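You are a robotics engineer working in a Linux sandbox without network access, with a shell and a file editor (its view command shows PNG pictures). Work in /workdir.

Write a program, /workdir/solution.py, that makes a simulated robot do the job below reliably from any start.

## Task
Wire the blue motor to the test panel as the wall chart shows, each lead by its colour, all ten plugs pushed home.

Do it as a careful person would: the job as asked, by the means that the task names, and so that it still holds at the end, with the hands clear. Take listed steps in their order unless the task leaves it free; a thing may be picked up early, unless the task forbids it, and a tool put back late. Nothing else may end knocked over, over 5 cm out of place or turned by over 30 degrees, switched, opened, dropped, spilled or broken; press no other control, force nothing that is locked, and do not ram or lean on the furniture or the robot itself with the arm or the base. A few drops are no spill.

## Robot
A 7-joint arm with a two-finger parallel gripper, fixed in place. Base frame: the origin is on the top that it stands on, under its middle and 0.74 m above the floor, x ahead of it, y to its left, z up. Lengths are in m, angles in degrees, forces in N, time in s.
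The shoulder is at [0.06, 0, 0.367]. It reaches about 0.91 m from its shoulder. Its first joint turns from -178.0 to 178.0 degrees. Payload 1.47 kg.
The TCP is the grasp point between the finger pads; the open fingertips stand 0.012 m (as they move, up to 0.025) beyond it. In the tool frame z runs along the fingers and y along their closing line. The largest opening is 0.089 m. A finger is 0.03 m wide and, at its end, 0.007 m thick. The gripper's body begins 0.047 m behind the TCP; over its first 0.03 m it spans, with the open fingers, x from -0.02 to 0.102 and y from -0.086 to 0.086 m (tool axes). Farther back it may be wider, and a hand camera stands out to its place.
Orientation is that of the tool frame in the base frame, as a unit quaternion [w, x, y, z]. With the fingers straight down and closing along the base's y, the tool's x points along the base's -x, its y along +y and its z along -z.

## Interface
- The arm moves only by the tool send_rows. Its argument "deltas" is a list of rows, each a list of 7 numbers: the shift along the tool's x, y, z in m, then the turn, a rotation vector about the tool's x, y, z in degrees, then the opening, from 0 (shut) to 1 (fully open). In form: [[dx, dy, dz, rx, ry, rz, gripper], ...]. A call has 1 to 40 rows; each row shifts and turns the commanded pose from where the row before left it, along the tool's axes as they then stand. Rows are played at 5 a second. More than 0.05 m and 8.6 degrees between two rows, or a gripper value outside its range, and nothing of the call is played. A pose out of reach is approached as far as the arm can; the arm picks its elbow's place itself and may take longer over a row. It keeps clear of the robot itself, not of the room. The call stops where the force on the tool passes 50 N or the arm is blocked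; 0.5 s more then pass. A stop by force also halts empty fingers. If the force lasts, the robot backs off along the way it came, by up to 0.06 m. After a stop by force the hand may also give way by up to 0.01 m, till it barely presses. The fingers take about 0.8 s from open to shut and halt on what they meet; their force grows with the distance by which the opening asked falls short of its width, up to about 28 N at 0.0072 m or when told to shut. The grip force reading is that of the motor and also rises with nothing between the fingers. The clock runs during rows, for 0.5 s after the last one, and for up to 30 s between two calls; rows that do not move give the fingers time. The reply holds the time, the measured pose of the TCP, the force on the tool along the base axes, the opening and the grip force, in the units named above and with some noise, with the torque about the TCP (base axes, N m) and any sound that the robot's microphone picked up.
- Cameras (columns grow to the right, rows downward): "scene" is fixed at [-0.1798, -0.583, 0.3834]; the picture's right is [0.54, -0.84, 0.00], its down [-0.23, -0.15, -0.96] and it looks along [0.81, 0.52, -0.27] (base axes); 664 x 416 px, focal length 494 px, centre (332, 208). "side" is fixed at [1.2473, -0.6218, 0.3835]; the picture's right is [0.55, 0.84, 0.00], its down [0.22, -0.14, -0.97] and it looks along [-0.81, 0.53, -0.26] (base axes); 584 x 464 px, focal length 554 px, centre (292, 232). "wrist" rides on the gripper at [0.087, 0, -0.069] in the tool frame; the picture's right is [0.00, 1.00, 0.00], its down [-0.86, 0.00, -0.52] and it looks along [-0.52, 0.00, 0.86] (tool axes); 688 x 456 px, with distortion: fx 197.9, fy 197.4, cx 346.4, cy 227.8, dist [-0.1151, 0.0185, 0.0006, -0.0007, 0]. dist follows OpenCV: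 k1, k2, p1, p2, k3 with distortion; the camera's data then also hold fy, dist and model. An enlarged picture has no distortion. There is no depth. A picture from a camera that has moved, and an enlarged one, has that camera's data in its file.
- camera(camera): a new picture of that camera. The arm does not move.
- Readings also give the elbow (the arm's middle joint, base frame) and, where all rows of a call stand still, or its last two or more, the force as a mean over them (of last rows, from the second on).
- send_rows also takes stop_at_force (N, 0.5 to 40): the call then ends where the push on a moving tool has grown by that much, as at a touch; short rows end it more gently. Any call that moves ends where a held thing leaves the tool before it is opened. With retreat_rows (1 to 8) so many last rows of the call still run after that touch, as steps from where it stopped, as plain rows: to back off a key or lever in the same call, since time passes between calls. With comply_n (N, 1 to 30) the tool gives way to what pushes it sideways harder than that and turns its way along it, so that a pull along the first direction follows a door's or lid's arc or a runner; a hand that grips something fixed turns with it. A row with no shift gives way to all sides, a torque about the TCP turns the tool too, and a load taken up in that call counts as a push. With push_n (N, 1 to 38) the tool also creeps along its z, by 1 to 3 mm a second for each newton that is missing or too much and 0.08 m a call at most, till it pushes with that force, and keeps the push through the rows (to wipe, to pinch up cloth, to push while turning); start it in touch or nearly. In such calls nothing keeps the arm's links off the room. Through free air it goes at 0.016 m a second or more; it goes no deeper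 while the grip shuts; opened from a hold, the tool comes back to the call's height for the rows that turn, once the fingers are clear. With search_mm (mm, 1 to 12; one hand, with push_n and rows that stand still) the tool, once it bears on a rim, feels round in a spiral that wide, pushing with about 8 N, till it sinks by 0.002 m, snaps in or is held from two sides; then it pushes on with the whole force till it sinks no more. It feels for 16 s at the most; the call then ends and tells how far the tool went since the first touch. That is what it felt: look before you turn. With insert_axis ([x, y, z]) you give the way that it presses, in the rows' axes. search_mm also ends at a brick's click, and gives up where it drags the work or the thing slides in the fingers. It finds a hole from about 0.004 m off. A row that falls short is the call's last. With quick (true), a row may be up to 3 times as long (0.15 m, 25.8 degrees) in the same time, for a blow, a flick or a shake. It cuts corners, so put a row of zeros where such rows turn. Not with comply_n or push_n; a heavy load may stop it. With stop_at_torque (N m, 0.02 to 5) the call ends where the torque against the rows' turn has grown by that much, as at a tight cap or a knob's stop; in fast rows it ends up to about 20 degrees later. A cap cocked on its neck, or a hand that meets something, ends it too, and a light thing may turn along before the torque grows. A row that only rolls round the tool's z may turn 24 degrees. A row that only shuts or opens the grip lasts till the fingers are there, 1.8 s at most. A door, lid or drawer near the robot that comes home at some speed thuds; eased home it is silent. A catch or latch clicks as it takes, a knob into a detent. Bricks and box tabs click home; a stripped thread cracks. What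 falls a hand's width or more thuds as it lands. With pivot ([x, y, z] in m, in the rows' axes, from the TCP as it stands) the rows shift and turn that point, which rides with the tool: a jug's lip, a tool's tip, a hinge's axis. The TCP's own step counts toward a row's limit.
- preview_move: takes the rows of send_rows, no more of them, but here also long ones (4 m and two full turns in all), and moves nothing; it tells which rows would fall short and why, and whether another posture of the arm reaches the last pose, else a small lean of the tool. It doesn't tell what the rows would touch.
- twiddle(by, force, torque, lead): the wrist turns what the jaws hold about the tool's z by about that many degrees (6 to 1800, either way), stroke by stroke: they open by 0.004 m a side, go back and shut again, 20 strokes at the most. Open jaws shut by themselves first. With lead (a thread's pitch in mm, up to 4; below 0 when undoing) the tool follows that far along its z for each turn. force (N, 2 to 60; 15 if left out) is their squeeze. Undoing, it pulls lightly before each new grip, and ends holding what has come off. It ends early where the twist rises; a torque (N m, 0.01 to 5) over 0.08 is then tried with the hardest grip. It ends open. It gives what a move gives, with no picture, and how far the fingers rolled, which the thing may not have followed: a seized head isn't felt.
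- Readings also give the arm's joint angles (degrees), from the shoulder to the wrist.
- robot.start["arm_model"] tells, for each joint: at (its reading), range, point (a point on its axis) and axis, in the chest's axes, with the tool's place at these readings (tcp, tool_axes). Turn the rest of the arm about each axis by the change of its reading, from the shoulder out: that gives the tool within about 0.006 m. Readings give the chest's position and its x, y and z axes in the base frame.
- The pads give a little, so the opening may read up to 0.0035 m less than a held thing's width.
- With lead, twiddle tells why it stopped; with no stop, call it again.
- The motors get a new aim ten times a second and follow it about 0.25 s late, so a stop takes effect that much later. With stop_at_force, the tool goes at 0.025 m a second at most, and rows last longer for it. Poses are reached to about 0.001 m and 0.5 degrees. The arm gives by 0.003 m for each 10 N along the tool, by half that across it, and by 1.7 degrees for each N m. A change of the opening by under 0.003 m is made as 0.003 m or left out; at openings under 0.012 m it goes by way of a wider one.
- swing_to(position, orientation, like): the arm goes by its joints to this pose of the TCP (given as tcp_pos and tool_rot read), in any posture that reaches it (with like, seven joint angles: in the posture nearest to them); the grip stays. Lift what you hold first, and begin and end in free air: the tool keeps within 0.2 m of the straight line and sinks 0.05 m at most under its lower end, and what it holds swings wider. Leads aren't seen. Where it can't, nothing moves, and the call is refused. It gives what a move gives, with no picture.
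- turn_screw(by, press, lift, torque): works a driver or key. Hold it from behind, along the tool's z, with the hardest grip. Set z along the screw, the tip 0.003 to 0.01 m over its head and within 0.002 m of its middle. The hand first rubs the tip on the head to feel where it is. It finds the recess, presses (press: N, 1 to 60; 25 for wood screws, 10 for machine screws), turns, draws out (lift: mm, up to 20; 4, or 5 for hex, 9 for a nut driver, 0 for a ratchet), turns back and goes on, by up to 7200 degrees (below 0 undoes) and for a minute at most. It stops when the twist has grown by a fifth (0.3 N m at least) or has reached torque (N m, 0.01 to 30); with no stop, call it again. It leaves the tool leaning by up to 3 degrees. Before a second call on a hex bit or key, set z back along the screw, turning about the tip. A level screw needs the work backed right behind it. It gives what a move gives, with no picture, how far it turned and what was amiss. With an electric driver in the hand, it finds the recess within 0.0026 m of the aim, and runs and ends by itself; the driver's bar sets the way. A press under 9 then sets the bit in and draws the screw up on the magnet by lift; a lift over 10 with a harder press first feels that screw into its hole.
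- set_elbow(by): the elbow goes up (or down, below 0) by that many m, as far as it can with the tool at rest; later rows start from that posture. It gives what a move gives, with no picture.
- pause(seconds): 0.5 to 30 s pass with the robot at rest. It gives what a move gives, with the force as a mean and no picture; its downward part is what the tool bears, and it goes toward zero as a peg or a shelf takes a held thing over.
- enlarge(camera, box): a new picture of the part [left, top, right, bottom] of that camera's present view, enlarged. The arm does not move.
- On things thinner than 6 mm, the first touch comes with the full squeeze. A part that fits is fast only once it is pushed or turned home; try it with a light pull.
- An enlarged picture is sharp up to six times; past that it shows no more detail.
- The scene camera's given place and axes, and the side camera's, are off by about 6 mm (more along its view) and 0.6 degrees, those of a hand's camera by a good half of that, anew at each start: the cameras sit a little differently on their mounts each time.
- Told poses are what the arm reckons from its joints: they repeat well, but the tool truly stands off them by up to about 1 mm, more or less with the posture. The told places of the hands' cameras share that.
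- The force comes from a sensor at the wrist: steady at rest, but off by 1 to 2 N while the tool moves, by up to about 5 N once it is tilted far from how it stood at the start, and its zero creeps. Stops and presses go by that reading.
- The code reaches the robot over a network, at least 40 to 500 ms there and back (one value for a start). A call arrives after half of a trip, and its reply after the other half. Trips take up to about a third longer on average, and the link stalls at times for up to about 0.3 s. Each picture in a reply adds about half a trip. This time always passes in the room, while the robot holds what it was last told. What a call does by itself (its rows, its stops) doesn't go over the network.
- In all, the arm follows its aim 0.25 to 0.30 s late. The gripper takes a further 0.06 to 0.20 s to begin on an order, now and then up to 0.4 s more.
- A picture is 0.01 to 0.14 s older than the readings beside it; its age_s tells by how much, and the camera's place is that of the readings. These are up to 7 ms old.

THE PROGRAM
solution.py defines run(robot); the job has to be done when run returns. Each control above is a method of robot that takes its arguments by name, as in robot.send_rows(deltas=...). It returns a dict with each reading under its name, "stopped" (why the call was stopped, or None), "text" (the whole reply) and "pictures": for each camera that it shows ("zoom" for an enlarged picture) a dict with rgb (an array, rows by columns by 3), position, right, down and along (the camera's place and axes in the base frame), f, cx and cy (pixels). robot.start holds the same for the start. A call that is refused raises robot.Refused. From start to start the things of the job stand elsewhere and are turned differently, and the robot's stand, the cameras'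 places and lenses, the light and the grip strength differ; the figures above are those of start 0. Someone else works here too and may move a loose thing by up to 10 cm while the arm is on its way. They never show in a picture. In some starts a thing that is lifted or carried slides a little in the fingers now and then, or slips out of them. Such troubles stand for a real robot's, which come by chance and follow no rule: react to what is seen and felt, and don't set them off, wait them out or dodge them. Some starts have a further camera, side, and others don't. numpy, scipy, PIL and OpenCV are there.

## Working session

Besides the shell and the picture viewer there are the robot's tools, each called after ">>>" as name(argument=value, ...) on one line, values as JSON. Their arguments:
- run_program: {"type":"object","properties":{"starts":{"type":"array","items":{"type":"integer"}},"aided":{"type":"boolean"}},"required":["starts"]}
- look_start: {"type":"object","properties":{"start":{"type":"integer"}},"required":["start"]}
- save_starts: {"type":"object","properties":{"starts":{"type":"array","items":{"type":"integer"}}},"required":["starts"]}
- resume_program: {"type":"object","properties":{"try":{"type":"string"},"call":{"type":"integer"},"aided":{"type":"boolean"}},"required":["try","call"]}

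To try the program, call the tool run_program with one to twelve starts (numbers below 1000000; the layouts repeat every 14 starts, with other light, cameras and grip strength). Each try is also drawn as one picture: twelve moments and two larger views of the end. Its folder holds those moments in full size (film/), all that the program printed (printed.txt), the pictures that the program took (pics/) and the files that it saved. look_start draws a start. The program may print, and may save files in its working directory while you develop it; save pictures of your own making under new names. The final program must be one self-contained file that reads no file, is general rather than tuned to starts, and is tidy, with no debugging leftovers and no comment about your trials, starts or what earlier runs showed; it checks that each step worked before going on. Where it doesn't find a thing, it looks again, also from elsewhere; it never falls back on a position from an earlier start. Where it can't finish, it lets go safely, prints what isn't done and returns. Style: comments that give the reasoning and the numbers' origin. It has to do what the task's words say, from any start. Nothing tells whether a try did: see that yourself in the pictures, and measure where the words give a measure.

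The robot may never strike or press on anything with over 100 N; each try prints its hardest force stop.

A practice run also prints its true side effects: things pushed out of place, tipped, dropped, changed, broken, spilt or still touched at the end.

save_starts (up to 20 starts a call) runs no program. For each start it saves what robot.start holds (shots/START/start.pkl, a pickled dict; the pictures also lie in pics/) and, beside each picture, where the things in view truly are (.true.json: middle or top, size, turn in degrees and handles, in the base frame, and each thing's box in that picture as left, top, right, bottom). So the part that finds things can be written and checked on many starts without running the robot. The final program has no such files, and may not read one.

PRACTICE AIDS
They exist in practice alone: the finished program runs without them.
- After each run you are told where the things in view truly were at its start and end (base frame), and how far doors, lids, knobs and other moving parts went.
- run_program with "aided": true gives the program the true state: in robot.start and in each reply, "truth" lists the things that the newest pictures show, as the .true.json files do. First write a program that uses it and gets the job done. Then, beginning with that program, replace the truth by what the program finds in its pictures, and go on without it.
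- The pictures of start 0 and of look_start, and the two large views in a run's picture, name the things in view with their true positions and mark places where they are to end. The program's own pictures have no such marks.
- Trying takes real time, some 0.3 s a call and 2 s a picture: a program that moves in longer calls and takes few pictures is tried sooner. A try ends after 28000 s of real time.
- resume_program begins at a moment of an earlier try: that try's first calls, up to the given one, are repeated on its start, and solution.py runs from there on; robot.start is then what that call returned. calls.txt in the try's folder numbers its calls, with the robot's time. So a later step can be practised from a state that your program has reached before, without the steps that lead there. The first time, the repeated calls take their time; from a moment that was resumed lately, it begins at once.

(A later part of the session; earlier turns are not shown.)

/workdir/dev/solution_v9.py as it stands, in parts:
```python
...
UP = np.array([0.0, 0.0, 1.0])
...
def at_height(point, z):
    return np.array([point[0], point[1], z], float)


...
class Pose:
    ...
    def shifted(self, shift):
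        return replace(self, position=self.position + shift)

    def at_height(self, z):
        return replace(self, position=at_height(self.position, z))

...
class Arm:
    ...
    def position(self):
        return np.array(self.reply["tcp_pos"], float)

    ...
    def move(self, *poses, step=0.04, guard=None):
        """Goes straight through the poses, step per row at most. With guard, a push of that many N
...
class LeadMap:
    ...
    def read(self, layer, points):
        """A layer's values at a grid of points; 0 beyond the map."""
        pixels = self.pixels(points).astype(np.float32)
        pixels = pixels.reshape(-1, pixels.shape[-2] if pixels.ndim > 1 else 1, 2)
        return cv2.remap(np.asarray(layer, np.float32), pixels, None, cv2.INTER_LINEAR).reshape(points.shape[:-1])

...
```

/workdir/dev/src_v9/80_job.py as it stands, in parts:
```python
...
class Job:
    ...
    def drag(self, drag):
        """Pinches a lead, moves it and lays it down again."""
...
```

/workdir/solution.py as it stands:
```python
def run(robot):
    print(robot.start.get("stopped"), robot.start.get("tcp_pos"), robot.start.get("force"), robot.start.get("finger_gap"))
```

```bash
cd /workdir && sed -n 380,530p dev/solution_v9.py && sed -n 1835,2157p dev/solution_v9.py
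```

```text
class Arm:
    """Moves by absolute poses, and looks. Rows count from the commanded pose, so that is kept."""

    def __init__(self, robot):
        self.robot = robot
        self.reply = robot.start
        self.snaps = 0
        self.kinematics = Kinematics(robot.start, self.position, self.axes)
        self.pose = Pose(self.position, yaw_of(-self.axes[:, 0]), 0.0).rolled_near(self.joints[6])
        self.commanded = self.position, self.axes
        self.asked_gap = FULL_GAP
        self.mount = np.zeros(6)     # the hand camera's error, as in Picture
        self.lens = dict(robot.start["pictures"]["wrist"])
        camera = Picture(self.lens)
        self.camera_place = (camera.position - self.position) @ self.axes
        self.camera_axes = self.axes.T @ camera.axes

    @property
    def position(self):
        return np.array(self.reply["tcp_pos"], float)

    @property
    def axes(self):
        w, x, y, z = self.reply["tool_rot"]
        return Rotation.from_quat([x, y, z, w]).as_matrix()

    @property
    def joints(self):
        return np.radians(self.reply["joint angles"])

    @property
    def force(self):
        return np.array(self.reply["force"], float)

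    @property
    def load(self):
        """The force on the tool, and the torque about the TCP."""
        return np.array([self.reply["force"], self.reply["torque"]], float)

    @property
    def gap(self):
        return float(self.reply["finger_gap"])

    def _send(self, rows, **options):
        """Plays rows, and counts the snaps that the microphone picks up."""
        self.reply = self.robot.send_rows(deltas=rows, **options)
        self.snaps += any("heard" in line and "snap" in line for line in self.reply["text"].splitlines())

    def move(self, *poses, step=0.04, guard=None):
        """Goes straight through the poses, step per row at most. With guard, a push of that many N
        stops it. Returns whether it got there."""
        # A call takes 40 rows of 0.05 m and 8.6 degrees at most.
        path = path_through([self.pose, *poses], step, 7.5 * DEG)
        for first in range(0, len(path), 40):
            piece, rows = path[first:first + 40], []
            position, axes = self.commanded
            for pose in piece:
                turned = np.degrees(cv2.Rodrigues(axes.T @ pose.axes)[0].ravel())
                rows.append([*map(float, (pose.position - position) @ axes), *map(float, turned),
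                             self.asked_gap / FULL_GAP])
                position, axes = pose.position, pose.axes
            self._send(rows, **({} if guard is None else {"stop_at_force": guard}))
            if self.reply["stopped"] or "out of reach" in self.reply["text"]:
                self._start_afresh([self.pose, *piece])
                return False
            self.pose, self.commanded = piece[-1], (position, axes)
        return True

    def _start_afresh(self, path):
        """After a stop the commanded pose is the measured one, or beside it on the path."""
        def remoteness(pose):
            return np.linalg.norm(pose.position - self.position) + 0.1 * np.linalg.norm(pose.axes - self.axes)

        nearest = min(path_through(path, 0.0005, 0.3 * DEG), key=remoteness)
        if "on the row's line" in str(self.reply["stopped"]):
            self.pose, self.commanded = nearest, (nearest.position, nearest.axes)
        else:
            self.pose, self.commanded = replace(nearest, position=self.position), (self.position, self.axes)

    def relax(self, preload):
        """Takes the strain out of the arm, but for a shift of preload."""
        swing = cv2.Rodrigues(self.axes @ self.pose.axes.T)[0].ravel()
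        self.move(replace(self.pose, position=self.position + preload).turned(swing, self.position))

    def settle(self, pose, tolerance, step=0.01, guard=None):
        """Goes to a pose and takes out what friction in the joints leaves over, up to 1 mm."""
        aim = pose
        for _ in range(4):
            if not self.move(aim, step=step, guard=guard):
                return False
            error = pose.position - self.position
            if np.linalg.norm(error) < tolerance:
                break
            aim = aim.shifted(0.7 * error)
        return True

    def swing(self, pose):
        """Goes by the joints, high over the bench, which also brings the elbow back to its place."""
        joints = self.kinematics.posture(pose)
        if joints is None:
            raise Trouble("a pose is out of reach")
        x, y, z, w = Rotation.from_matrix(pose.axes).as_quat()
        try:
            self.reply = self.robot.swing_to(position=pose.position.tolist(), orientation=[w, x, y, z],
                                             like=np.degrees(joints).tolist())
        except self.robot.Refused:
            # Its planner finds no way; at this height the straight one is free.
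            if not self.move(pose):
                raise Trouble("the arm was stopped on its way") from None
            return
        if self.reply["stopped"]:
            self._start_afresh([self.pose, pose])
            raise Trouble("the arm was stopped on its way")
        self.pose, self.commanded = pose, (pose.position, pose.axes)

    def travel(self, pose):
        """Swings to a pose. A wrist that turns much while the arm is bent over throws the hand
        wide, so then the tool first goes there upright and only turns once it is there."""
        if abs(pose.roll - self.pose.roll) > 100 * DEG and np.linalg.norm(pose.position - self.position) > 0.15:
            roll = np.clip(self.pose.roll, -149 * DEG, 149 * DEG)
            upright = Pose(pose.position, pose.yaw + pose.roll - roll, 0.0)
            if self.kinematics.posture(upright) is not None:
                self.swing(upright)
        self.swing(pose)

    def grip(self, gap):
        self.asked_gap = gap
        self._send([[0, 0, 0, 0, 0, 0, gap / FULL_GAP]])

    def pose_for_camera(self, place, yaw, lean):
        return Pose(place - tool_axes(yaw, lean) @ self.camera_place, yaw, lean).rolled_near()

    def look(self, points):
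        """An enlarged picture from the hand camera that takes in the points."""
        axes = self.axes @ self.camera_axes
        whole = Picture({**self.lens, "position": self.position + self.axes @ self.camera_place,
                         "right": axes[:, 0], "down": axes[:, 1], "along": axes[:, 2]}, self.mount)
        size = np.array([whole.width, whole.height])
        pixels = np.clip(whole.project(points), 0, size)
        # Past six times an enlargement shows nothing more.
        half = np.maximum(np.ptp(pixels, axis=0), size / 6) / 2
        middle = np.clip((pixels.min(axis=0) + pixels.max(axis=0)) / 2, half, size - half)
        box = [int(value) for value in (*(middle - half), *(middle + half))]
        picture = Picture(self.robot.enlarge(camera="wrist", box=box)["pictures"]["zoom"], self.mount)
        # Of the hand, the camera sees the body's lower end and the fingers.
        for ranges in hand_boxes(self.gap)[:1] + hand_boxes(self.gap)[5:]:
            picture.hidden |= picture.outline(self.position + box_corners(ranges) @ self.axes.T)
        return picture


# ---------------------------------------------------------------------- the panel and the motor
        return {end: view.proudness(end.colour, end.socket, device.yaw) for end in self.plugged if end.device is device}

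    # ---- gripping

    def rise(self):
        """Goes up slowly: a cable that hangs on a finger would drag its device along. Where one
        pulls, the hand sinks and gives way to it."""
        arm = self.arm
        for _ in range(8):
            slack = arm.force
            if arm.pose.position[2] > TRAVEL_HEIGHT - 0.005 or arm.move(arm.pose.at_height(TRAVEL_HEIGHT), guard=5):
                return
            arm.move(arm.pose.shifted(0.02 * unit(at_height(arm.force - slack, 0.0)) - 0.02 * UP), guard=5)
        raise Trouble("the hand is caught in a cable")

    def let_go(self, gap=RELEASE_GAP):
        """Opens, draws the fingers straight off what they held, and goes up."""
        arm = self.arm
        arm.grip(gap)
        if arm.pose.bank:
            arm.move(arm.pose.shifted(-0.06 * arm.axes[:, 2]), guard=8)
        self.rise()

    def touch_down(self, grip, gap, leeway=0.0026):
        """Comes down until the fingertips touch the bench, or something up to leeway over it, and
        backs off a little. Returns the TCP's height at the touch."""
        arm = self.arm
        if abs(arm.asked_gap - gap) > 0.001:
            arm.grip(gap)
        level = touch_height(grip.lean, gap)
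        if not arm.move(grip.shifted(0.025 * UP)):
            raise Trouble("the hand was stopped over the bench")
        # The arm reckons its height to 0.001 m, so the slow move ends short of the bench but not of
        # a cable. One that is only grazed rolls aside, which is why the move is made twice.
        if any(arm.move(grip.at_height(level + 0.002), step=0.0025, guard=4) for _ in range(2)):
            arm.move(grip.at_height(level - 0.002))
        touched = arm.position[2]
        if touched > level + leeway:
            raise Trouble("the fingers came down on something")
        arm.move(grip.at_height(touched + TIP_CLEARANCE + 0.0003))
        return touched

    def shut_on(self, thinnest, thickest):
        self.arm.grip(0.0)
        if not thinnest < self.arm.gap < thickest:
            raise Trouble(f"the fingers shut at {self.arm.gap:.4f} m")

    def rake(self, drag):
        """Draws a cable away from a face with the backs of the shut fingers."""
        arm = self.arm
        arm.grip(0.0)
        arm.travel(drag.start.at_height(TRAVEL_HEIGHT))
        self.touch_down(drag.start, 0.0)
        arm.move(drag.goal.at_height(arm.pose.position[2]), guard=5)
        arm.move(arm.pose.shifted(0.004 * heading(arm.pose.yaw) + 0.002 * UP))
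        self.rise()

    def drag(self, drag):
        """Pinches a lead, moves it and lays it down again."""
        arm, colour = self.arm, drag.lead.colour
        arm.grip(drag.gap)
        arm.travel(drag.start.at_height(TRAVEL_HEIGHT))
        point = at_height(drag.start.position, PLUG_RADIUS)
        view = self.close_look(drag.start, point)
        # The camera looks along the lead, so its place to the side is true whatever its height.
        offsets = (view.points[view.masks[colour]] - point) @ view.directions.T
        aside = offsets[(np.abs(offsets[:, 0]) < FINGER_HALF_WIDTH) & (np.abs(offsets[:, 1]) < 0.016), 1]
        if len(aside) * view.step ** 2 < 0.015 * 2 * CABLE_RADIUS:
            raise Trouble(f"the {colour} lead is not where it was")
        shift = np.median(aside) * view.directions[1]
        pinch = drag.start.shifted(shift)
        tightest = min(drag.gap, 1.55 * drag.thickness)
        gap = width_for_fingers(view, colour, point + shift, pinch.yaw, drag.thickness) or tightest
        if self.room.clearance(pinch, gap) < 0.002:
            raise Trouble(f"there is no room to pinch the {colour} lead")
        # A plug can be pinched by fingers that stand on a cable.
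        self.touch_down(pinch, gap, 0.006 if drag.thickness > 0.01 else 0.0026)
        # The pads give, so one cable reads 0.003 m and two read over 0.006 m.
        self.shut_on(THINNEST_GRIP, 1.5 * drag.thickness - 0.0043)
        lifted = arm.pose.shifted(drag.lift * UP)
        if not arm.move(lifted, drag.goal.at_height(lifted.position[2]), guard=5):
            # The cable has caught on something: 0.045 m of the way back give it slack again.
            gone = np.linalg.norm((arm.pose.position - lifted.position)[:2])
            arm.move(lifted.towards(arm.pose, 1 - 0.045 / max(gone, 0.045)).at_height(arm.pose.position[2]), guard=8)
        arm.move(arm.pose.at_height(lifted.position[2] - drag.lift + 0.001), guard=4)
        self.let_go(drag.thickness + 0.009)

    def pick(self, pick):
        """Looks at the plug from close by, and takes it. Returns the plan as it then stands, and how
        much lower than planned the plug is in the fingers."""
        arm, end = self.arm, pick.end
        arm.grip(pick.gap)
        arm.travel(pick.grip.at_height(TRAVEL_HEIGHT))
        for _ in range(3):
            view = self.close_look(pick.grip, pick.plug.centre)
            plugs = [plug for plug in view.plugs[end.colour] if abs(wrap(plug.yaw - pick.plug.yaw)) < 1.0]
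            if not plugs:
                raise Trouble(f"the {end.colour} plug is not where it was")
            before, long_way = pick, abs(pick.grip.roll - end.roll) > np.pi
            pick = plan_pick(self.room, view, end, plugs[0], self.plugged, long_way)
            if pick is None or abs(pick.grip.yaw - before.grip.yaw) > 1.0:
                raise Trouble(f"the {end.colour} plug can't be taken as it lies")
            # Only a plug that was seen from right above is measured well.
            if np.linalg.norm(pick.plug.centre - before.plug.centre) < 0.012:
                break
        touched = self.touch_down(pick.grip, pick.gap)
        if touched > touch_height(pick.grip.lean, pick.gap) + 0.0015:
            # A finger on a cable's flank would leave the pads only the plug's top; closer in it gets past.
            touched = self.touch_down(pick.grip, max(pick.gap - 0.005, 2 * PLUG_RADIUS + 0.003))
        lower = arm.position[2] - touched - TIP_CLEARANCE
        self.shut_on(*BODY_GAPS)
        return pick, lower

    def aim_at(self, end, ready):
        """Corrects ready, which has the pin 0.012 m before the socket, by a close look at that."""
        device = end.device
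        around = [end.socket + a * device.inward + b * device.along for a in (-0.075, 0.02) for b in (-0.02, 0.02)]
        ring = find_ring(self.arm.look(around), end.socket, device)
        if ring is None:
            return ready
        # Seen from above, a ring that looks too high may as well be too far: half is taken.
        return ready.shifted(((ring - end.socket) @ device.along) * device.along + 0.5 * (ring - end.socket)[2] * UP)

    def insert(self, end, aim):
        """Feels for the hole round aim, and pushes the plug in. Returns whether it is in."""
        arm, device = self.arm, end.device
        # What is left of the camera's and the arm's error is much the same at each socket. It is under
        # 0.002 m; a greater miss came from how that one plug sat in the fingers.
        usual = np.clip(np.reshape(self.misses, (-1, 2)), -0.002, 0.002).sum(axis=0) / (len(self.misses) + 0.3)
        # Each try begins with the pin 0.004 m before the face, and so with the middle of the plug's
        # body 0.039 m before it.
        aim = aim.shifted(usual @ [device.along, UP] + 0.008 * device.inward)
        for aside, up, pitch in HOLE_SEARCH:
            start = aim.turned(pitch * device.along, end.socket - 0.039 * device.inward)
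            start = start.shifted(aside * device.along + up * UP)
            arm.settle(start, 0.0005, guard=6)
            if not self.holds_plug:
                break
            slack = arm.load
            arm.move(arm.pose.shifted(0.014 * device.inward), step=0.002, guard=9)
            depth = float((arm.position - start.position) @ device.inward) - 0.004
            # The catch begins 0.012 m in. A pin that sticks well short of it is askew.
            if depth > 0.004 and self.push(end, slack, PIN_LENGTH + 0.003 - depth, at_least=0.0088 - depth):
                return True
            arm.move(arm.pose.shifted((start.position - arm.pose.position) @ device.inward * device.inward))
            if not self.holds_plug:
                # A plug that has slipped from the fingers may have stayed in the hole.
                return depth > 0.004
        return False

    def plug_in(self, pick):
        """Takes a plug to its socket and pushes it in; if that fails, it goes back the way it came."""
        arm, end = self.arm, pick.end
        pick, lower = self.pick(pick)
        passed, snaps = [], arm.snaps
        for pose in pick.route:
            if not arm.move(pose.shifted(lower * UP), guard=7) or not self.holds_plug:
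                break
            passed.append(arm.pose)
        else:
            aim = self.aim_at(end, arm.pose)
            end.inserted = self.insert(end, aim)
            end.home = arm.snaps > snaps
            if end.home:
                self.misses.append([end.device.along, UP] @ (arm.position - aim.position))
        if not end.inserted:
            if arm.gap > THINNEST_GRIP:
                arm.move(*reversed(passed), pick.grip.shifted(0.002 * UP), guard=10)
            raise Trouble(f"{end} did not get into its socket")
        self.let_go()

    def push(self, end, slack, at_most, at_least=-np.inf):
        """Pushes a plug in, harder by 2 to 6 N a step, until it snaps, the hand has gone at_most or
        the force is more than the 35 N that plugs take. Returns False if 16 N do not take the hand
        at_least so far, or if it meets nothing at all. slack is the load on the free hand."""
        arm, inward = self.arm, end.device.inward
        start, snaps, steps_since_snap = arm.position, arm.snaps, 0
        for _ in range(40):
            # The arm gives unevenly, and would bear on the pin sideways with up to half of the push,
            # which jams it. So each step yields to the side force and to the torque about the socket,
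            # by about as much as the arm itself gives: 0.00025 m per N and 1.2 degrees per N m.
            force, torque = arm.load - slack
            swing = 1.2 * DEG * (torque + np.cross(arm.position - end.socket, force))
            step = 0.0025 * inward + 0.00025 * (force - (force @ inward) * inward)
            free = arm.move(arm.pose.turned(swing, end.socket).shifted(step), step=0.002)
            pushing, gone = (slack[0] - arm.force) @ inward, (arm.position - start) @ inward
            steps_since_snap += arm.snaps > snaps
            if pushing > 16 and gone < at_least and not steps_since_snap:
                return False
            # A plug snaps 0.001 m short of the face, so two more steps follow that.
            if not free or pushing > (30 if steps_since_snap else 38) or gone > at_most or steps_since_snap > 2:
                break
        # It lets go with a few N still on, which does not draw the plug back.
        arm.relax(0.002 * inward)
        return steps_since_snap > 0 or pushing > 4

    def press_home(self, end, proud):
        """Takes a plug that stands proud by its boot. The fingers then push on the body's shoulder,
        which carries more than friction on its sides does."""
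        arm, snaps = self.arm, self.arm.snaps
        pads = np.array([0.0, 0.0, tip_reach(0.01) - 0.008])
        depth = PLUG_REAR - PLUG_FRONT - FINGER_HALF_WIDTH - 0.001
        others = [other for other in self.plugged if other is not end]
        bank = self.room.bank(end, pads, (depth - proud, depth), 0.0, others)
        if bank is None:
            raise Trouble(f"there is no room to press {end} home")
        grip = end.facing(pads, depth - proud, 0.0, bank)
        above = grip.shifted(-0.06 * grip.axes[:, 2])
        arm.grip(RELEASE_GAP)
        arm.travel(above.at_height(TRAVEL_HEIGHT))
        if not (arm.move(above) and arm.settle(grip, 0.0007, guard=5)):
            raise Trouble(f"something is in the way over {end}")
        arm.grip(0.0)
        # The boot reads 0.008 to 0.009 m. With no boot there, the plug lies on the bench below.
        end.inserted = arm.gap > 0.006
        if end.inserted:
            self.push(end, arm.load, proud + 0.006)
        end.home = arm.snaps > snaps
        self.let_go()

    def make_room(self, device):
        """Where something like the corner of the robot's plate stands before a socket, turns the
        device away from it by nudging the other end of its face. A nudge turns it by 7 degrees and
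        moves it 0.01 m, so it gets two at most."""
        arm, ends = self.arm, sorted((end for end in self.ends if end.device is device), key=lambda end: end.index)
        while device.nudges < 2:
            blocked = [end.index for end in ends if not end.inserted and not self.room.is_open(end, ends)]
            if not blocked:
                return
            far, side = (ends[-1], 1) if np.mean(blocked) < 2 else (ends[0], -1)
            start = far.facing(np.array([-FINGER_HALF_WIDTH, 0, tip_reach(0)]), -0.007, REACHING_LEAN, 0.0)
            start = start.shifted(side * 0.02 * device.along - 0.024 * UP)
            if not self.room.allows_descent(start, 0.0):
                return
            device.nudges += 1
            arm.grip(0.0)
            arm.travel(start.at_height(TRAVEL_HEIGHT))
            if arm.move(start.shifted(0.06 * UP)) and arm.move(start, guard=5):
                # A push that rises takes weight off that corner, and needs 28 N where a level one needs 50.
                arm.move(start.shifted(0.042 * (device.inward + 0.85 * UP)), step=0.003, guard=38)
                arm.move(start.at_height(arm.position[2]), step=0.005)
            self.rise()
            self.relocate(device)

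    # ---- the whole

    def secure(self, device):
        """Checks a device's plugs by sight, and presses home those that stand proud."""
        for presses_left in (2, 1, 0):
            gaps = self.inspect(device, 0.30)
            if np.inf in gaps.values():
                self.relocate(device)
                gaps = self.inspect(device, 0.33)
            # Plugs that are home measure alike to 0.001 m, and up to 0.0035 m off the face; one that
            # has been drawn back out of its catch measures 0.004 m more.
            most = min(0.005, np.median([gaps[end] for end in gaps if end.home] or [1]) + 0.0028)
            for end, gap in gaps.items():
                end.inserted, end.home = gap < np.inf, end.home and gap < most
            proud = [end for end in gaps if end.inserted and not end.home]
            if not proud or not presses_left:
                return
            for end in proud:
                self.press_home(end, gaps[end])

    def carry_out(self, step):
        if isinstance(step, Drag):
            # Until it has worked, a hold counts double against its place.
            step.lead.tried += [step.start.position] * 2
            step.lead.drags += 1
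            (self.drag if step.gap else self.rake)(step)
            step.lead.tried.pop()
            return
        lead = next(lead for lead in self.leads if step.end in lead.ends)
        lead.tried.append(step.plug.centre)
        self.plug_in(step)
        lead.drags = 0
        if not step.end.home:
            self.secure(step.end.device)

    def wire(self):
        """Works until all plugs are seen to be home, nothing more can be got at, or it has taken
        five times the steps that a tidy bench needs."""
        sides, in_order = [0.0, 0.12, -0.12], False
        for _ in range(75):
            try:
                if len(self.plugged) == len(self.ends):
                    for device in self.devices:
                        self.secure(device)
                    if len(self.plugged) == len(self.ends):
                        return
                for device in self.devices:
                    self.make_room(device)
                planner = Planner(self.room, self.survey(sides[0]), self.leads)
                if not in_order:
                    self.leads.sort(key=planner.remoteness)
                    in_order = True
                step = planner.next_step()
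                if step is not None:
                    sides = [0.0, 0.12, -0.12]
                    self.carry_out(step)
                elif not (sides := sides[1:]):
                    return
            except (Trouble, self.robot.Refused):
                self.let_go(max(self.arm.asked_gap, RELEASE_GAP))


def run(robot):
    job = Job(robot)
    try:
        job.locate_bench()
        job.read_wiring(job.locate_devices())
        job.wire()
    except (Trouble, robot.Refused) as trouble:
        print(f"Stopped: {trouble}.")
        with contextlib.suppress(Trouble, robot.Refused):
            job.let_go(max(job.arm.asked_gap, RELEASE_GAP))
    missing = [str(end) for end in job.ends if not end.home]
    if not job.ends:
        print("Not done: no lead is plugged in.")
    elif missing:
        print(f"Not done: {', '.join(missing)}.")
    else:
        print("All ten plugs are home.")
```

>>> resume_program(try="027_start70013", call=448)

```text
start 70013: the program ran to its end; ended at 814 s after 0 calls; force stops 1, the hardest at 50 N; side effects: hk yellow lead b is still touched; picture: runs/036_start70013/film.png
truly, at the start (base frame, m): red test lead middle [0.46, 0.181, 0.003]; red plug middle [0.292, 0.019, 0.006], turned -95.0 degrees; red plug middle [0.628, 0.342, 0.006], turned -76.0 degrees; black test lead middle [0.422, 0.207, 0.003]; black plug middle [0.258, 0.041, 0.006], turned -71.0 degrees; black plug middle [0.587, 0.372, 0.006], turned -83.0 degrees; yellow test lead middle [0.461, 0.299, 0.003]; yellow plug middle [0.31, 0.121, 0.006], turned -68.0 degrees; yellow plug middle [0.612, 0.476, 0.006], turned -102.0 degrees; blue test lead middle [0.359, 0.253, 0.003]; blue plug middle [0.201, 0.082, 0.006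], turned -134.0 degrees; blue plug middle [0.517, 0.425, 0.006], turned -73.0 degrees; green test lead middle [0.412, 0.346, 0.003]; green plug middle [0.254, 0.174, 0.006], turned -100.0 degrees; green plug middle [0.568, 0.518, 0.006], turned -63.0 degrees
truly, at the end (base frame, m): red test lead middle [0.461, 0.18, 0.003]; red plug middle [0.292, 0.019, 0.007], turned -47.0 degrees; red plug middle [0.628, 0.342, 0.007], turned -44.0 degrees; black test lead middle [0.422, 0.207, 0.003]; black plug middle [0.258, 0.041, 0.007], turned -46.0 degrees; black plug middle [0.584, 0.375, 0.007], turned -45.0 degrees; yellow test lead middle [0.403, 0.239, 0.041]; yellow plug middle [0.22, 0.221, 0.062], turned 143.0 degrees; yellow plug middle [0.453, 0.399, 0.061], turned 47.0 degrees; blue test lead middle [0.43, 0.323, 0.049]; blue plug middle [0.294, 0.291, 0.062], turned 44.0 degrees; blue plug middle [0.501, 0.494, 0.062], turned -133.0 degrees; green test lead middle [0.418, 0.27, 0.039]; green plug middle [0.245, 0.244, 0.062], turned 75.0 degrees; green plug middle [0.41, 0.394, 0.062], turned 48.0 degrees; rewound blue motor middle [0.382, 0.51, 0.07], turned 48.0 degrees
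None [0.4644, 0.3899, 0.0835] [0.3, -0.3, 0.0] 0.0127
```

>>> resume_program(try="027_start70013", call=431)

```text
start 70013: the program ran to its end; ended at 784 s after 0 calls; force stops 1, the hardest at 50 N; side effects: none; picture: runs/037_start70013/film.png
truly, at the start (base frame, m): red test lead middle [0.46, 0.181, 0.003]; red plug middle [0.292, 0.019, 0.006], turned -95.0 degrees; red plug middle [0.628, 0.342, 0.006], turned -76.0 degrees; black test lead middle [0.422, 0.207, 0.003]; black plug middle [0.258, 0.041, 0.006], turned -71.0 degrees; black plug middle [0.587, 0.372, 0.006], turned -83.0 degrees; yellow test lead middle [0.461, 0.299, 0.003]; yellow plug middle [0.31, 0.121, 0.006], turned -68.0 degrees; yellow plug middle [0.612, 0.476, 0.006], turned -102.0 degrees; blue test lead middle [0.359, 0.253, 0.003]; blue plug middle [0.201, 0.082, 0.006], turned -134.0 degrees; blue plug middle [0.517, 0.425, 0.006], turned -73.0 degrees; green test lead middle [0.412, 0.346, 0.003]; green plug middle [0.254, 0.174, 0.006], turned -100.0 degrees; green plug middle [0.568, 0.518, 0.006], turned -63.0 degrees
truly, at the end (base frame, m): red test lead middle [0.461, 0.18, 0.003]; red plug middle [0.292, 0.019, 0.007], turned -47.0 degrees; red plug middle [0.628, 0.342, 0.007], turned -44.0 degrees; black test lead middle [0.422, 0.207, 0.003]; black plug middle [0.258, 0.041, 0.007], turned -46.0 degrees; black plug middle [0.584, 0.375, 0.007], turned -45.0 degrees; yellow test lead middle [0.395, 0.209, 0.017]; yellow plug middle [0.22, 0.221, 0.062], turned 162.0 degrees; yellow plug middle [0.581, 0.329, 0.007], turned -51.0 degrees; blue test lead middle [0.43, 0.323, 0.051]; blue plug middle [0.294, 0.291, 0.062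], turned 44.0 degrees; blue plug middle [0.501, 0.494, 0.062], turned -133.0 degrees; green test lead middle [0.419, 0.269, 0.046]; green plug middle [0.245, 0.244, 0.062], turned 76.0 degrees; green plug middle [0.41, 0.394, 0.062], turned 48.0 degrees; rewound blue motor middle [0.382, 0.51, 0.07], turned 48.0 degrees
None [0.5863, 0.3405, 0.2403] [0.0, 0.0, 0.3] 0.022
```

>>> resume_program(try="027_start70013", call=427)

```text
start 70013: the program ran to its end; ended at 770 s after 0 calls; force stops 0; side effects: hk yellow lead b is still touched; picture: runs/038_start70013/film.png
truly, at the start (base frame, m): red test lead middle [0.46, 0.181, 0.003]; red plug middle [0.292, 0.019, 0.006], turned -95.0 degrees; red plug middle [0.628, 0.342, 0.006], turned -76.0 degrees; black test lead middle [0.422, 0.207, 0.003]; black plug middle [0.258, 0.041, 0.006], turned -71.0 degrees; black plug middle [0.587, 0.372, 0.006], turned -83.0 degrees; yellow test lead middle [0.461, 0.299, 0.003]; yellow plug middle [0.31, 0.121, 0.006], turned -68.0 degrees; yellow plug middle [0.612, 0.476, 0.006], turned -102.0 degrees; blue test lead middle [0.359, 0.253, 0.003]; blue plug middle [0.201, 0.082, 0.006], turned -134.0 degrees; blue plug middle [0.517, 0.425, 0.006], turned -73.0 degrees; green test lead middle [0.412, 0.346, 0.003]; green plug middle [0.254, 0.174, 0.006], turned -100.0 degrees; green plug middle [0.568, 0.518, 0.006], turned -63.0 degrees
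truly, at the end (base frame, m): red test lead middle [0.461, 0.18, 0.003]; red plug middle [0.292, 0.019, 0.007], turned -47.0 degrees; red plug middle [0.628, 0.342, 0.007], turned -44.0 degrees; black test lead middle [0.422, 0.207, 0.003]; black plug middle [0.258, 0.041, 0.007], turned -46.0 degrees; black plug middle [0.584, 0.375, 0.007], turned -46.0 degrees; yellow test lead middle [0.407, 0.23, 0.017]; yellow plug middle [0.22, 0.221, 0.062], turned 160.0 degrees; yellow plug middle [0.596, 0.356, 0.007], turned -55.0 degrees; blue test lead middle [0.43, 0.323, 0.051]; blue plug middle [0.294, 0.291, 0.062], turned 44.0 degrees; blue plug middle [0.501, 0.494, 0.062], turned -133.0 degrees; green test lead middle [0.419, 0.269, 0.046]; green plug middle [0.245, 0.244, 0.062], turned 77.0 degrees; rewound blue motor middle [0.382, 0.51, 0.07], turned 48.0 degrees; grey test panel middle [0.209, 0.331, 0.07], turned 44.0 degrees
None [0.6077, 0.3629, 0.0354] [-0.5, 0.9, 3.3] 0.0099
```

>>> resume_program(try="027_start70013", call=429)

```text
start 70013: the program ran to its end; ended at 774 s after 0 calls; force stops 1, the hardest at 50 N; side effects: hk yellow lead b is still touched; picture: runs/039_start70013/film.png
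truly, at the start (base frame, m): red test lead middle [0.46, 0.181, 0.003]; red plug middle [0.292, 0.019, 0.006], turned -95.0 degrees; red plug middle [0.628, 0.342, 0.006], turned -76.0 degrees; black test lead middle [0.422, 0.207, 0.003]; black plug middle [0.258, 0.041, 0.006], turned -71.0 degrees; black plug middle [0.587, 0.372, 0.006], turned -83.0 degrees; yellow test lead middle [0.461, 0.299, 0.003]; yellow plug middle [0.31, 0.121, 0.006], turned -68.0 degrees; yellow plug middle [0.612, 0.476, 0.006], turned -102.0 degrees; blue test lead middle [0.359, 0.253, 0.003]; blue plug middle [0.201, 0.082, 0.006], turned -134.0 degrees; blue plug middle [0.517, 0.425, 0.006], turned -73.0 degrees; green test lead middle [0.412, 0.346, 0.003]; green plug middle [0.254, 0.174, 0.006], turned -100.0 degrees; green plug middle [0.568, 0.518, 0.006], turned -63.0 degrees
truly, at the end (base frame, m): red test lead middle [0.461, 0.18, 0.003]; red plug middle [0.292, 0.019, 0.007], turned -47.0 degrees; red plug middle [0.628, 0.342, 0.007], turned -44.0 degrees; black test lead middle [0.422, 0.207, 0.003]; black plug middle [0.258, 0.041, 0.007], turned -45.0 degrees; black plug middle [0.584, 0.375, 0.007], turned -46.0 degrees; yellow test lead middle [0.396, 0.206, 0.016]; yellow plug middle [0.22, 0.221, 0.062], turned 161.0 degrees; yellow plug middle [0.577, 0.33, 0.007], turned -37.0 degrees; blue test lead middle [0.43, 0.323, 0.051]; blue plug middle [0.294, 0.291, 0.062], turned 44.0 degrees; blue plug middle [0.501, 0.494, 0.062], turned -133.0 degrees; green test lead middle [0.419, 0.269, 0.046]; green plug middle [0.245, 0.244, 0.062], turned 76.0 degrees; green plug middle [0.41, 0.394, 0.062], turned 48.0 degrees; rewound blue motor middle [0.382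, 0.51, 0.07], turned 48.0 degrees
stopped in row 1: the force on the tool passed its limit at 50 N (the readings are from after the stop); the commanded pose is now the measured one [0.5863, 0.3405, 0.0355] [-0.2, 0.3, 0.4] 0.0099
```

```bash
cd /workdir && cp dev/solution_v9.py solution.py && cmp solution.py runs/027_start70013/solution.py && echo restored && ls runs/039_start70013 runs/039_start70013/film && grep -n "TIP_CLEARANCE =\|lift" solution.py | head -30 && sed -n 1092,1112p solution.py && sed -n 1276,1288p solution.py
```

```text
restored
runs/039_start70013:
calls.txt
film
film.png
printed.txt
solution.py

runs/039_start70013/film:
00_766s.png
01_766s.png
02_766s.png
03_766s.png
04_766s.png
05_766s.png
06_774s.png
07_774s.png
08_774s.png
09_774s.png
10_774s.png
11_774s.png
1087:TIP_CLEARANCE = 0.0012       # the fingertips shut this far over the bench
1224:        lifted = grip.shifted((CARRY_HEIGHT - PLUG_RADIUS) * UP)
1225:        away = unit(0.7 * at_height(before.position - lifted.position, 0) - 0.07 * device.inward)
1227:        for between in ([], [lifted.towards(before, 0.5).shifted(-0.06 * device.inward)], [lifted.shifted(0.07 * away)],
1228:                        [lifted.shifted(high), before.shifted(high)]):
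1229:            poses = [lifted, *between, before]
1280:    it is so thick, lift it and take it to goal. With no gap they rake it there from behind."""
1285:    lift: float = 0.0
1532:        """The costs of the ways to move a lead by a hold, and their shifts, turns and lifts."""
1582:        # The lead is lifted over the plugs that lie about, or over the cables that come from the sockets.
1583:        lifts = np.where(crossing, 0.075, 0.016) * bool(hold.gap)
1585:        return zip(costs[usable], shifts[usable], turns[usable], lifts[usable])
1602:        for cost, hold, start, shift, turned, lift in sorted(options, key=lambda option: option[0]):
1605:                return cost, replace(hold, start=start, lift=lift, goal=goal)
1914:        lifted = arm.pose.shifted(drag.lift * UP)
1915:        if not arm.move(lifted, drag.goal.at_height(lifted.position[2]), guard=5):
1917:            gone = np.linalg.norm((arm.pose.position - lifted.position)[:2])
1918:            arm.move(lifted.towards(arm.pose, 1 - 0.045 / max(gone, 0.045)).at_height(arm.pose.position[2]), guard=8)
1919:        arm.move(arm.pose.at_height(lifted.position[2] - drag.lift + 0.001), guard=4)
CABLE_SPAN = 0.385           # how far a cable reaches over the bench from a plug in its socket
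REACHING_LEAN = 26 * DEG     # puts the fingertips ahead of the rest of the hand


def touch_height(lean, gap=0.024):
    """The TCP's height when the fingertips' lowest edge is on the bench."""
    return tip_reach(gap) * np.cos(lean) + FINGER_HALF_WIDTH * abs(np.sin(lean))


def gripping(point, yaw, lean):
    """The pose whose pads close on point, which is on something that lies on the bench."""
    height = touch_height(lean) + TIP_CLEARANCE
    return Pose(at_height(point - heading(yaw) * np.tan(lean) * (height - point[2]), height), yaw, lean)


def pin_in_hand(lean):
    """Where the pin's tip of a plug that was picked as planned is, in tool axes."""
    pose = gripping(np.array([-PAD_BACK, 0, PLUG_RADIUS]), 0.0, lean)
    return (np.array([PLUG_TIP, 0, PLUG_RADIUS]) - pose.position) @ pose.axes



@dataclass
class Drag:
    """How a lead gets to a better place: the fingers come down at start, gap apart, pinch it where
    it is so thick, lift it and take it to goal. With no gap they rake it there from behind."""
    lead: Lead
    start: Pose
    thickness: float
    gap: float
    lift: float = 0.0
    goal: Pose = None
```

View /workdir/runs/039_start70013/film.png

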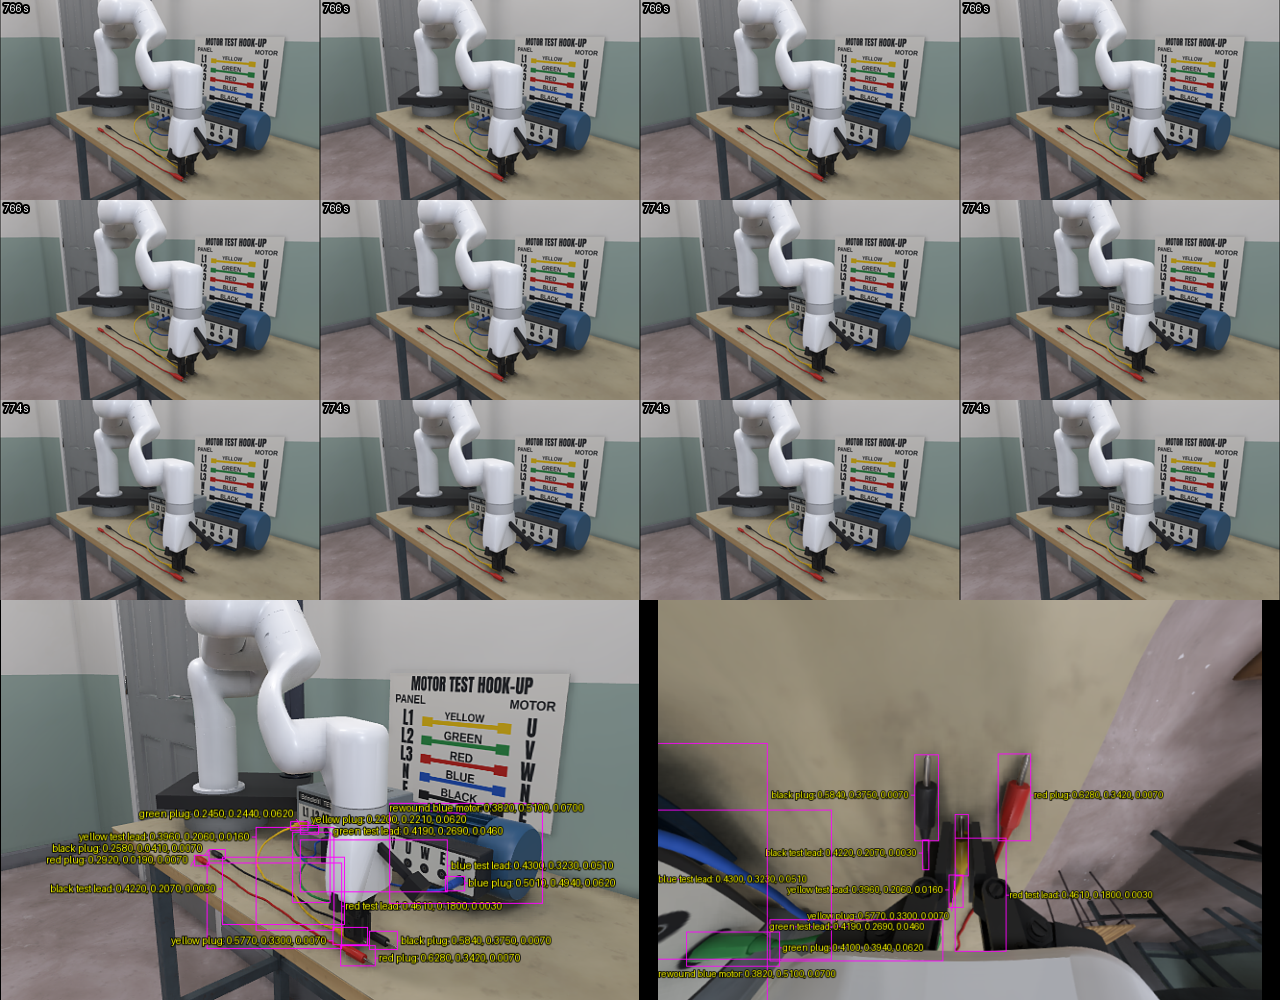

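```bash
cd /workdir && cat > solution.py <<'EOF'
import numpy as np, cv2
from scipy.spatial.transform import Rotation
def run(robot):
    r = robot.start
    print("start", r.get("stopped"), r["tcp_pos"], r["force"], r["finger_gap"])
    z = robot.enlarge(camera="wrist", box=[250, 150, 440, 340])["pictures"]["zoom"]["rgb"]
    cv2.imwrite("held.png", z[..., ::-1])
    w, x, y, zz = r["tool_rot"]
    axes = Rotation.from_quat([x, y, zz, w]).as_matrix()
    down = np.array([0, 0, -0.001]) @ axes
    for i in range(16):
        r = robot.send_rows(deltas=[[*map(float, down), 0, 0, 0, 0]])
        print(i, r["stopped"], r["tcp_pos"], r["force"], r["finger_gap"])
        if r["stopped"] or r["force"][2] > 15:
            break
EOF
```

```text
(no output)
```

>>> resume_program(try="027_start70013", call=428)

```text
start 70013: the program ran to its end; ended at 786 s after 17 calls; force stops 0; side effects: hk yellow lead b is still touched; picture: runs/040_start70013/film.png
truly, at the start (base frame, m): red test lead middle [0.46, 0.181, 0.003]; red plug middle [0.292, 0.019, 0.006], turned -95.0 degrees; red plug middle [0.628, 0.342, 0.006], turned -76.0 degrees; black test lead middle [0.422, 0.207, 0.003]; black plug middle [0.258, 0.041, 0.006], turned -71.0 degrees; black plug middle [0.587, 0.372, 0.006], turned -83.0 degrees; yellow test lead middle [0.461, 0.299, 0.003]; yellow plug middle [0.31, 0.121, 0.006], turned -68.0 degrees; yellow plug middle [0.612, 0.476, 0.006], turned -102.0 degrees; blue test lead middle [0.359, 0.253, 0.003]; blue plug middle [0.201, 0.082, 0.006], turned -134.0 degrees; blue plug middle [0.517, 0.425, 0.006], turned -73.0 degrees; green test lead middle [0.412, 0.346, 0.003]; green plug middle [0.254, 0.174, 0.006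], turned -100.0 degrees; green plug middle [0.568, 0.518, 0.006], turned -63.0 degrees
truly, at the end (base frame, m): red test lead middle [0.461, 0.18, 0.003]; red plug middle [0.292, 0.019, 0.007], turned -47.0 degrees; red plug middle [0.628, 0.342, 0.007], turned -44.0 degrees; black test lead middle [0.422, 0.207, 0.003]; black plug middle [0.258, 0.041, 0.007], turned -46.0 degrees; black plug middle [0.584, 0.375, 0.007], turned -45.0 degrees; yellow test lead middle [0.396, 0.207, 0.016]; yellow plug middle [0.22, 0.221, 0.062], turned 166.0 degrees; yellow plug middle [0.577, 0.331, 0.007], turned -37.0 degrees; blue test lead middle [0.43, 0.323, 0.051]; blue plug middle [0.294, 0.291, 0.062], turned 44.0 degrees; blue plug middle [0.501, 0.494, 0.062], turned -133.0 degrees; green test lead middle [0.419, 0.269, 0.046]; green plug middle [0.245, 0.244, 0.062], turned 75.0 degrees; green plug middle [0.41, 0.394, 0.062], turned 48.0 degrees; rewound blue motor middle [0.382, 0.51, 0.07], turned 48.0 degrees
start None [0.5854, 0.3409, 0.0492] [0.0, 0.1, 0.3] 0.0099
0 None [0.5854, 0.3409, 0.0479] [0.0, 0.0, 0.3] 0.0099
1 None [0.5852, 0.3407, 0.0466] [0.1, 0.2, 0.1] 0.0099
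2 None [0.5855, 0.3408, 0.0455] [0.0, 0.3, 0.1] 0.0099
3 None [0.5854, 0.3409, 0.0444] [0.1, 0.4, 0.1] 0.0099
4 None [0.5855, 0.3408, 0.0433] [0.2, 0.0, 0.0] 0.0099
5 None [0.5854, 0.3408, 0.0422] [0.2, 0.2, 0.0] 0.0099
6 None [0.5855, 0.3408, 0.0412] [0.1, -0.3, 0.2] 0.0099
7 None [0.5855, 0.3408, 0.0414] [0.1, -0.1, 0.2] 0.0099
8 None [0.5858, 0.3409, 0.0404] [0.0, -0.2, 0.0] 0.0099
9 None [0.5856, 0.3409, 0.0392] [0.0, 0.4, 0.2] 0.0096
10 None [0.5858, 0.3409, 0.0382] [0.0, 0.0, -0.2] 0.0096
11 None [0.5857, 0.3409, 0.037] [-0.2, 0.3, -0.1] 0.0096
12 None [0.5858, 0.341, 0.036] [-0.1, 0.1, -0.2] 0.0096
13 None [0.586, 0.3411, 0.0358] [-0.5, 0.0, 1.6] 0.0096
14 None [0.586, 0.3411, 0.0358] [-1.7, -1.0, 4.2] 0.0096
15 None [0.5862, 0.3412, 0.0358] [-2.3, -1.4, 6.3] 0.0096
```

```bash
cd /workdir && cat > solution.py <<'EOF'
import numpy as np
from scipy.spatial.transform import Rotation
def run(robot):
    r = robot.start
    w, x, y, zz = r["tool_rot"]
    axes = Rotation.from_quat([x, y, zz, w]).as_matrix()
    def rows(total, n):
        return [[*map(float, np.array([0, 0, -total / n]) @ axes), 0, 0, 0, 0]] * n
    for total, n in ((0.011, 1), (0.004, 4)):
        r = robot.send_rows(deltas=rows(total, n), stop_at_force=4)
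        print(r["stopped"], r["tcp_pos"], r["force"], r["finger_gap"])
EOF
grep -n "lifted.position\[2\] - drag.lift" src/*.py; cat dev/build.sh; cat dev/sum.sh; sed -n 1,200p dev/check.py | head -60
```

```text
src/80_job.py:261:        arm.move(arm.pose.at_height(lifted.position[2] - drag.lift + 0.001), guard=4)
#!/bin/bash
# builds dev/lib.py (all of src) and solution.py (src + optional extra files)
cd /workdir; cat src/*.py > dev/lib.py; cat src/*.py "$@" > solution.py; python3 -m py_compile solution.py && rm -rf __pycache__
#!/bin/bash
cd /workdir
for d in runs/$1_start*; do f=$d/log.txt; echo "${d#runs/}: t $(tail -1 $f | sed 's/\].*//; s/.* t//') drags $(grep -c Drag $f) picks $(grep -c Pick $f) troubles $(grep -c TROUBLE $f) snaps $(grep -c snap $d/trace.txt) jam $(grep -c JAM $f) boot $(grep -c boot $f) reloc $(grep -c relocated $f) thud $(grep -c thud $d/trace.txt) F50 $(grep -c 'limit at' $d/trace.txt) maxgap $(grep inspect $f | tail -2 | grep -o ': [-0-9.N]*' | tr -d ': ' | sort -g | tail -1)"; done
grep -h TROUBLE runs/$1_start*/log.txt | sed 's/.*TROUBLE//; s/[0-9.]\+ m/# m/; s/red\|green\|blue\|yellow\|black/C/' | sort | uniq -c
grep -h wiring runs/$1_start*/log.txt | sed 's/.*wiring//' | sort | uniq -c
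"""Checks typed-in true end places: start, then red, black, yellow, blue, green (panel plug, motor plug), motor x y yaw."""
import sys, numpy as np
for line in sys.stdin:
    v = line.split()
    if not v: continue
    start, n = v[0], np.array(v[1:], float)
    pl = n[:20].reshape(5, 2, 2) / 1000; m = n[20:22] / 1000; yaw = np.radians(n[22])
    names = np.array(["red", "black", "yellow", "blue", "green"])
    along = np.array([np.cos(yaw), np.sin(yaw)]); inward = np.array([-along[1], along[0]])
    out = [start]
    for k, want in ((0, "yellow green red blue black"), (1, "green yellow red black blue")):
        p = pl[:, k]; o = np.argsort(p @ along); p = p[o]
        d = np.linalg.svd(p - p.mean(0))[2]
        off = (p - p.mean(0)) @ d[1]
        out.append(f"order {'ok' if ' '.join(names[o]) == want else 'BAD'} pitch {np.round(np.linalg.norm(np.diff(p, axis=0), axis=1) * 1000).astype(int)} offline {np.abs(off).max() * 1000:.1f}")
    out.append(f"motor depth {((m - pl[:, 1]) @ inward).mean() * 1000:.1f}")
    print(" | ".join(out))
```

>>> resume_program(try="027_start70013", call=428)

```text
start 70013: the program ran to its end; ended at 775 s after 2 calls; force stops 0; side effects: hk yellow lead b is still touched; picture: runs/041_start70013/film.png
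truly, at the start (base frame, m): red test lead middle [0.46, 0.181, 0.003]; red plug middle [0.292, 0.019, 0.006], turned -95.0 degrees; red plug middle [0.628, 0.342, 0.006], turned -76.0 degrees; black test lead middle [0.422, 0.207, 0.003]; black plug middle [0.258, 0.041, 0.006], turned -71.0 degrees; black plug middle [0.587, 0.372, 0.006], turned -83.0 degrees; yellow test lead middle [0.461, 0.299, 0.003]; yellow plug middle [0.31, 0.121, 0.006], turned -68.0 degrees; yellow plug middle [0.612, 0.476, 0.006], turned -102.0 degrees; blue test lead middle [0.359, 0.253, 0.003]; blue plug middle [0.201, 0.082, 0.006], turned -134.0 degrees; blue plug middle [0.517, 0.425, 0.006], turned -73.0 degrees; green test lead middle [0.412, 0.346, 0.003]; green plug middle [0.254, 0.174, 0.006], turned -100.0 degrees; green plug middle [0.568, 0.518, 0.006], turned -63.0 degrees
truly, at the end (base frame, m): red test lead middle [0.461, 0.18, 0.003]; red plug middle [0.292, 0.019, 0.007], turned -47.0 degrees; red plug middle [0.628, 0.342, 0.007], turned -44.0 degrees; black test lead middle [0.422, 0.207, 0.003]; black plug middle [0.258, 0.041, 0.007], turned -46.0 degrees; black plug middle [0.584, 0.375, 0.007], turned -45.0 degrees; yellow test lead middle [0.396, 0.207, 0.016]; yellow plug middle [0.22, 0.221, 0.062], turned 161.0 degrees; yellow plug middle [0.577, 0.331, 0.007], turned -37.0 degrees; blue test lead middle [0.43, 0.323, 0.051]; blue plug middle [0.294, 0.291, 0.062], turned 44.0 degrees; blue plug middle [0.501, 0.494, 0.062], turned -133.0 degrees; green test lead middle [0.419, 0.269, 0.046]; green plug middle [0.245, 0.244, 0.062], turned 76.0 degrees; green plug middle [0.41, 0.394, 0.062], turned 48.0 degrees; rewound blue motor middle [0.382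, 0.51, 0.07], turned 48.0 degrees
None [0.5857, 0.3407, 0.0372] [0.0, -0.1, 0.2] 0.0099
None [0.5856, 0.3412, 0.0354] [-1.1, -0.8, 3.1] 0.0099
```

```bash
cd /workdir && python3 - <<'EOF'
p='src/80_job.py'
s=open(p).read()
old="""        arm.move(arm.pose.at_height(lifted.position[2] - drag.lift + 0.001), guard=4)
"""
new="""        # A plug meets the bench too abruptly for the guard, so the last 0.005 m are slow.
        laid = arm.pose.at_height(lifted.position[2] - drag.lift + 0.001)
        if arm.move(laid.shifted(0.005 * UP), guard=4):
            arm.move(laid, step=0.001, guard=4)
"""
assert s.count(old)==1
open(p,'w').write(s.replace(old,new))
EOF
dev/build.sh && cp solution.py dev/solution_v10.py && rm -rf dev/src_v10 && cp -r src dev/src_v10 && diff dev/solution_v9.py solution.py
```

```text
1919c1919,1922
<         arm.move(arm.pose.at_height(lifted.position[2] - drag.lift + 0.001), guard=4)
---
>         # A plug meets the bench too abruptly for the guard, so the last 0.005 m are slow.
>         laid = arm.pose.at_height(lifted.position[2] - drag.lift + 0.001)
>         if arm.move(laid.shifted(0.005 * UP), guard=4):
>             arm.move(laid, step=0.001, guard=4)
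```

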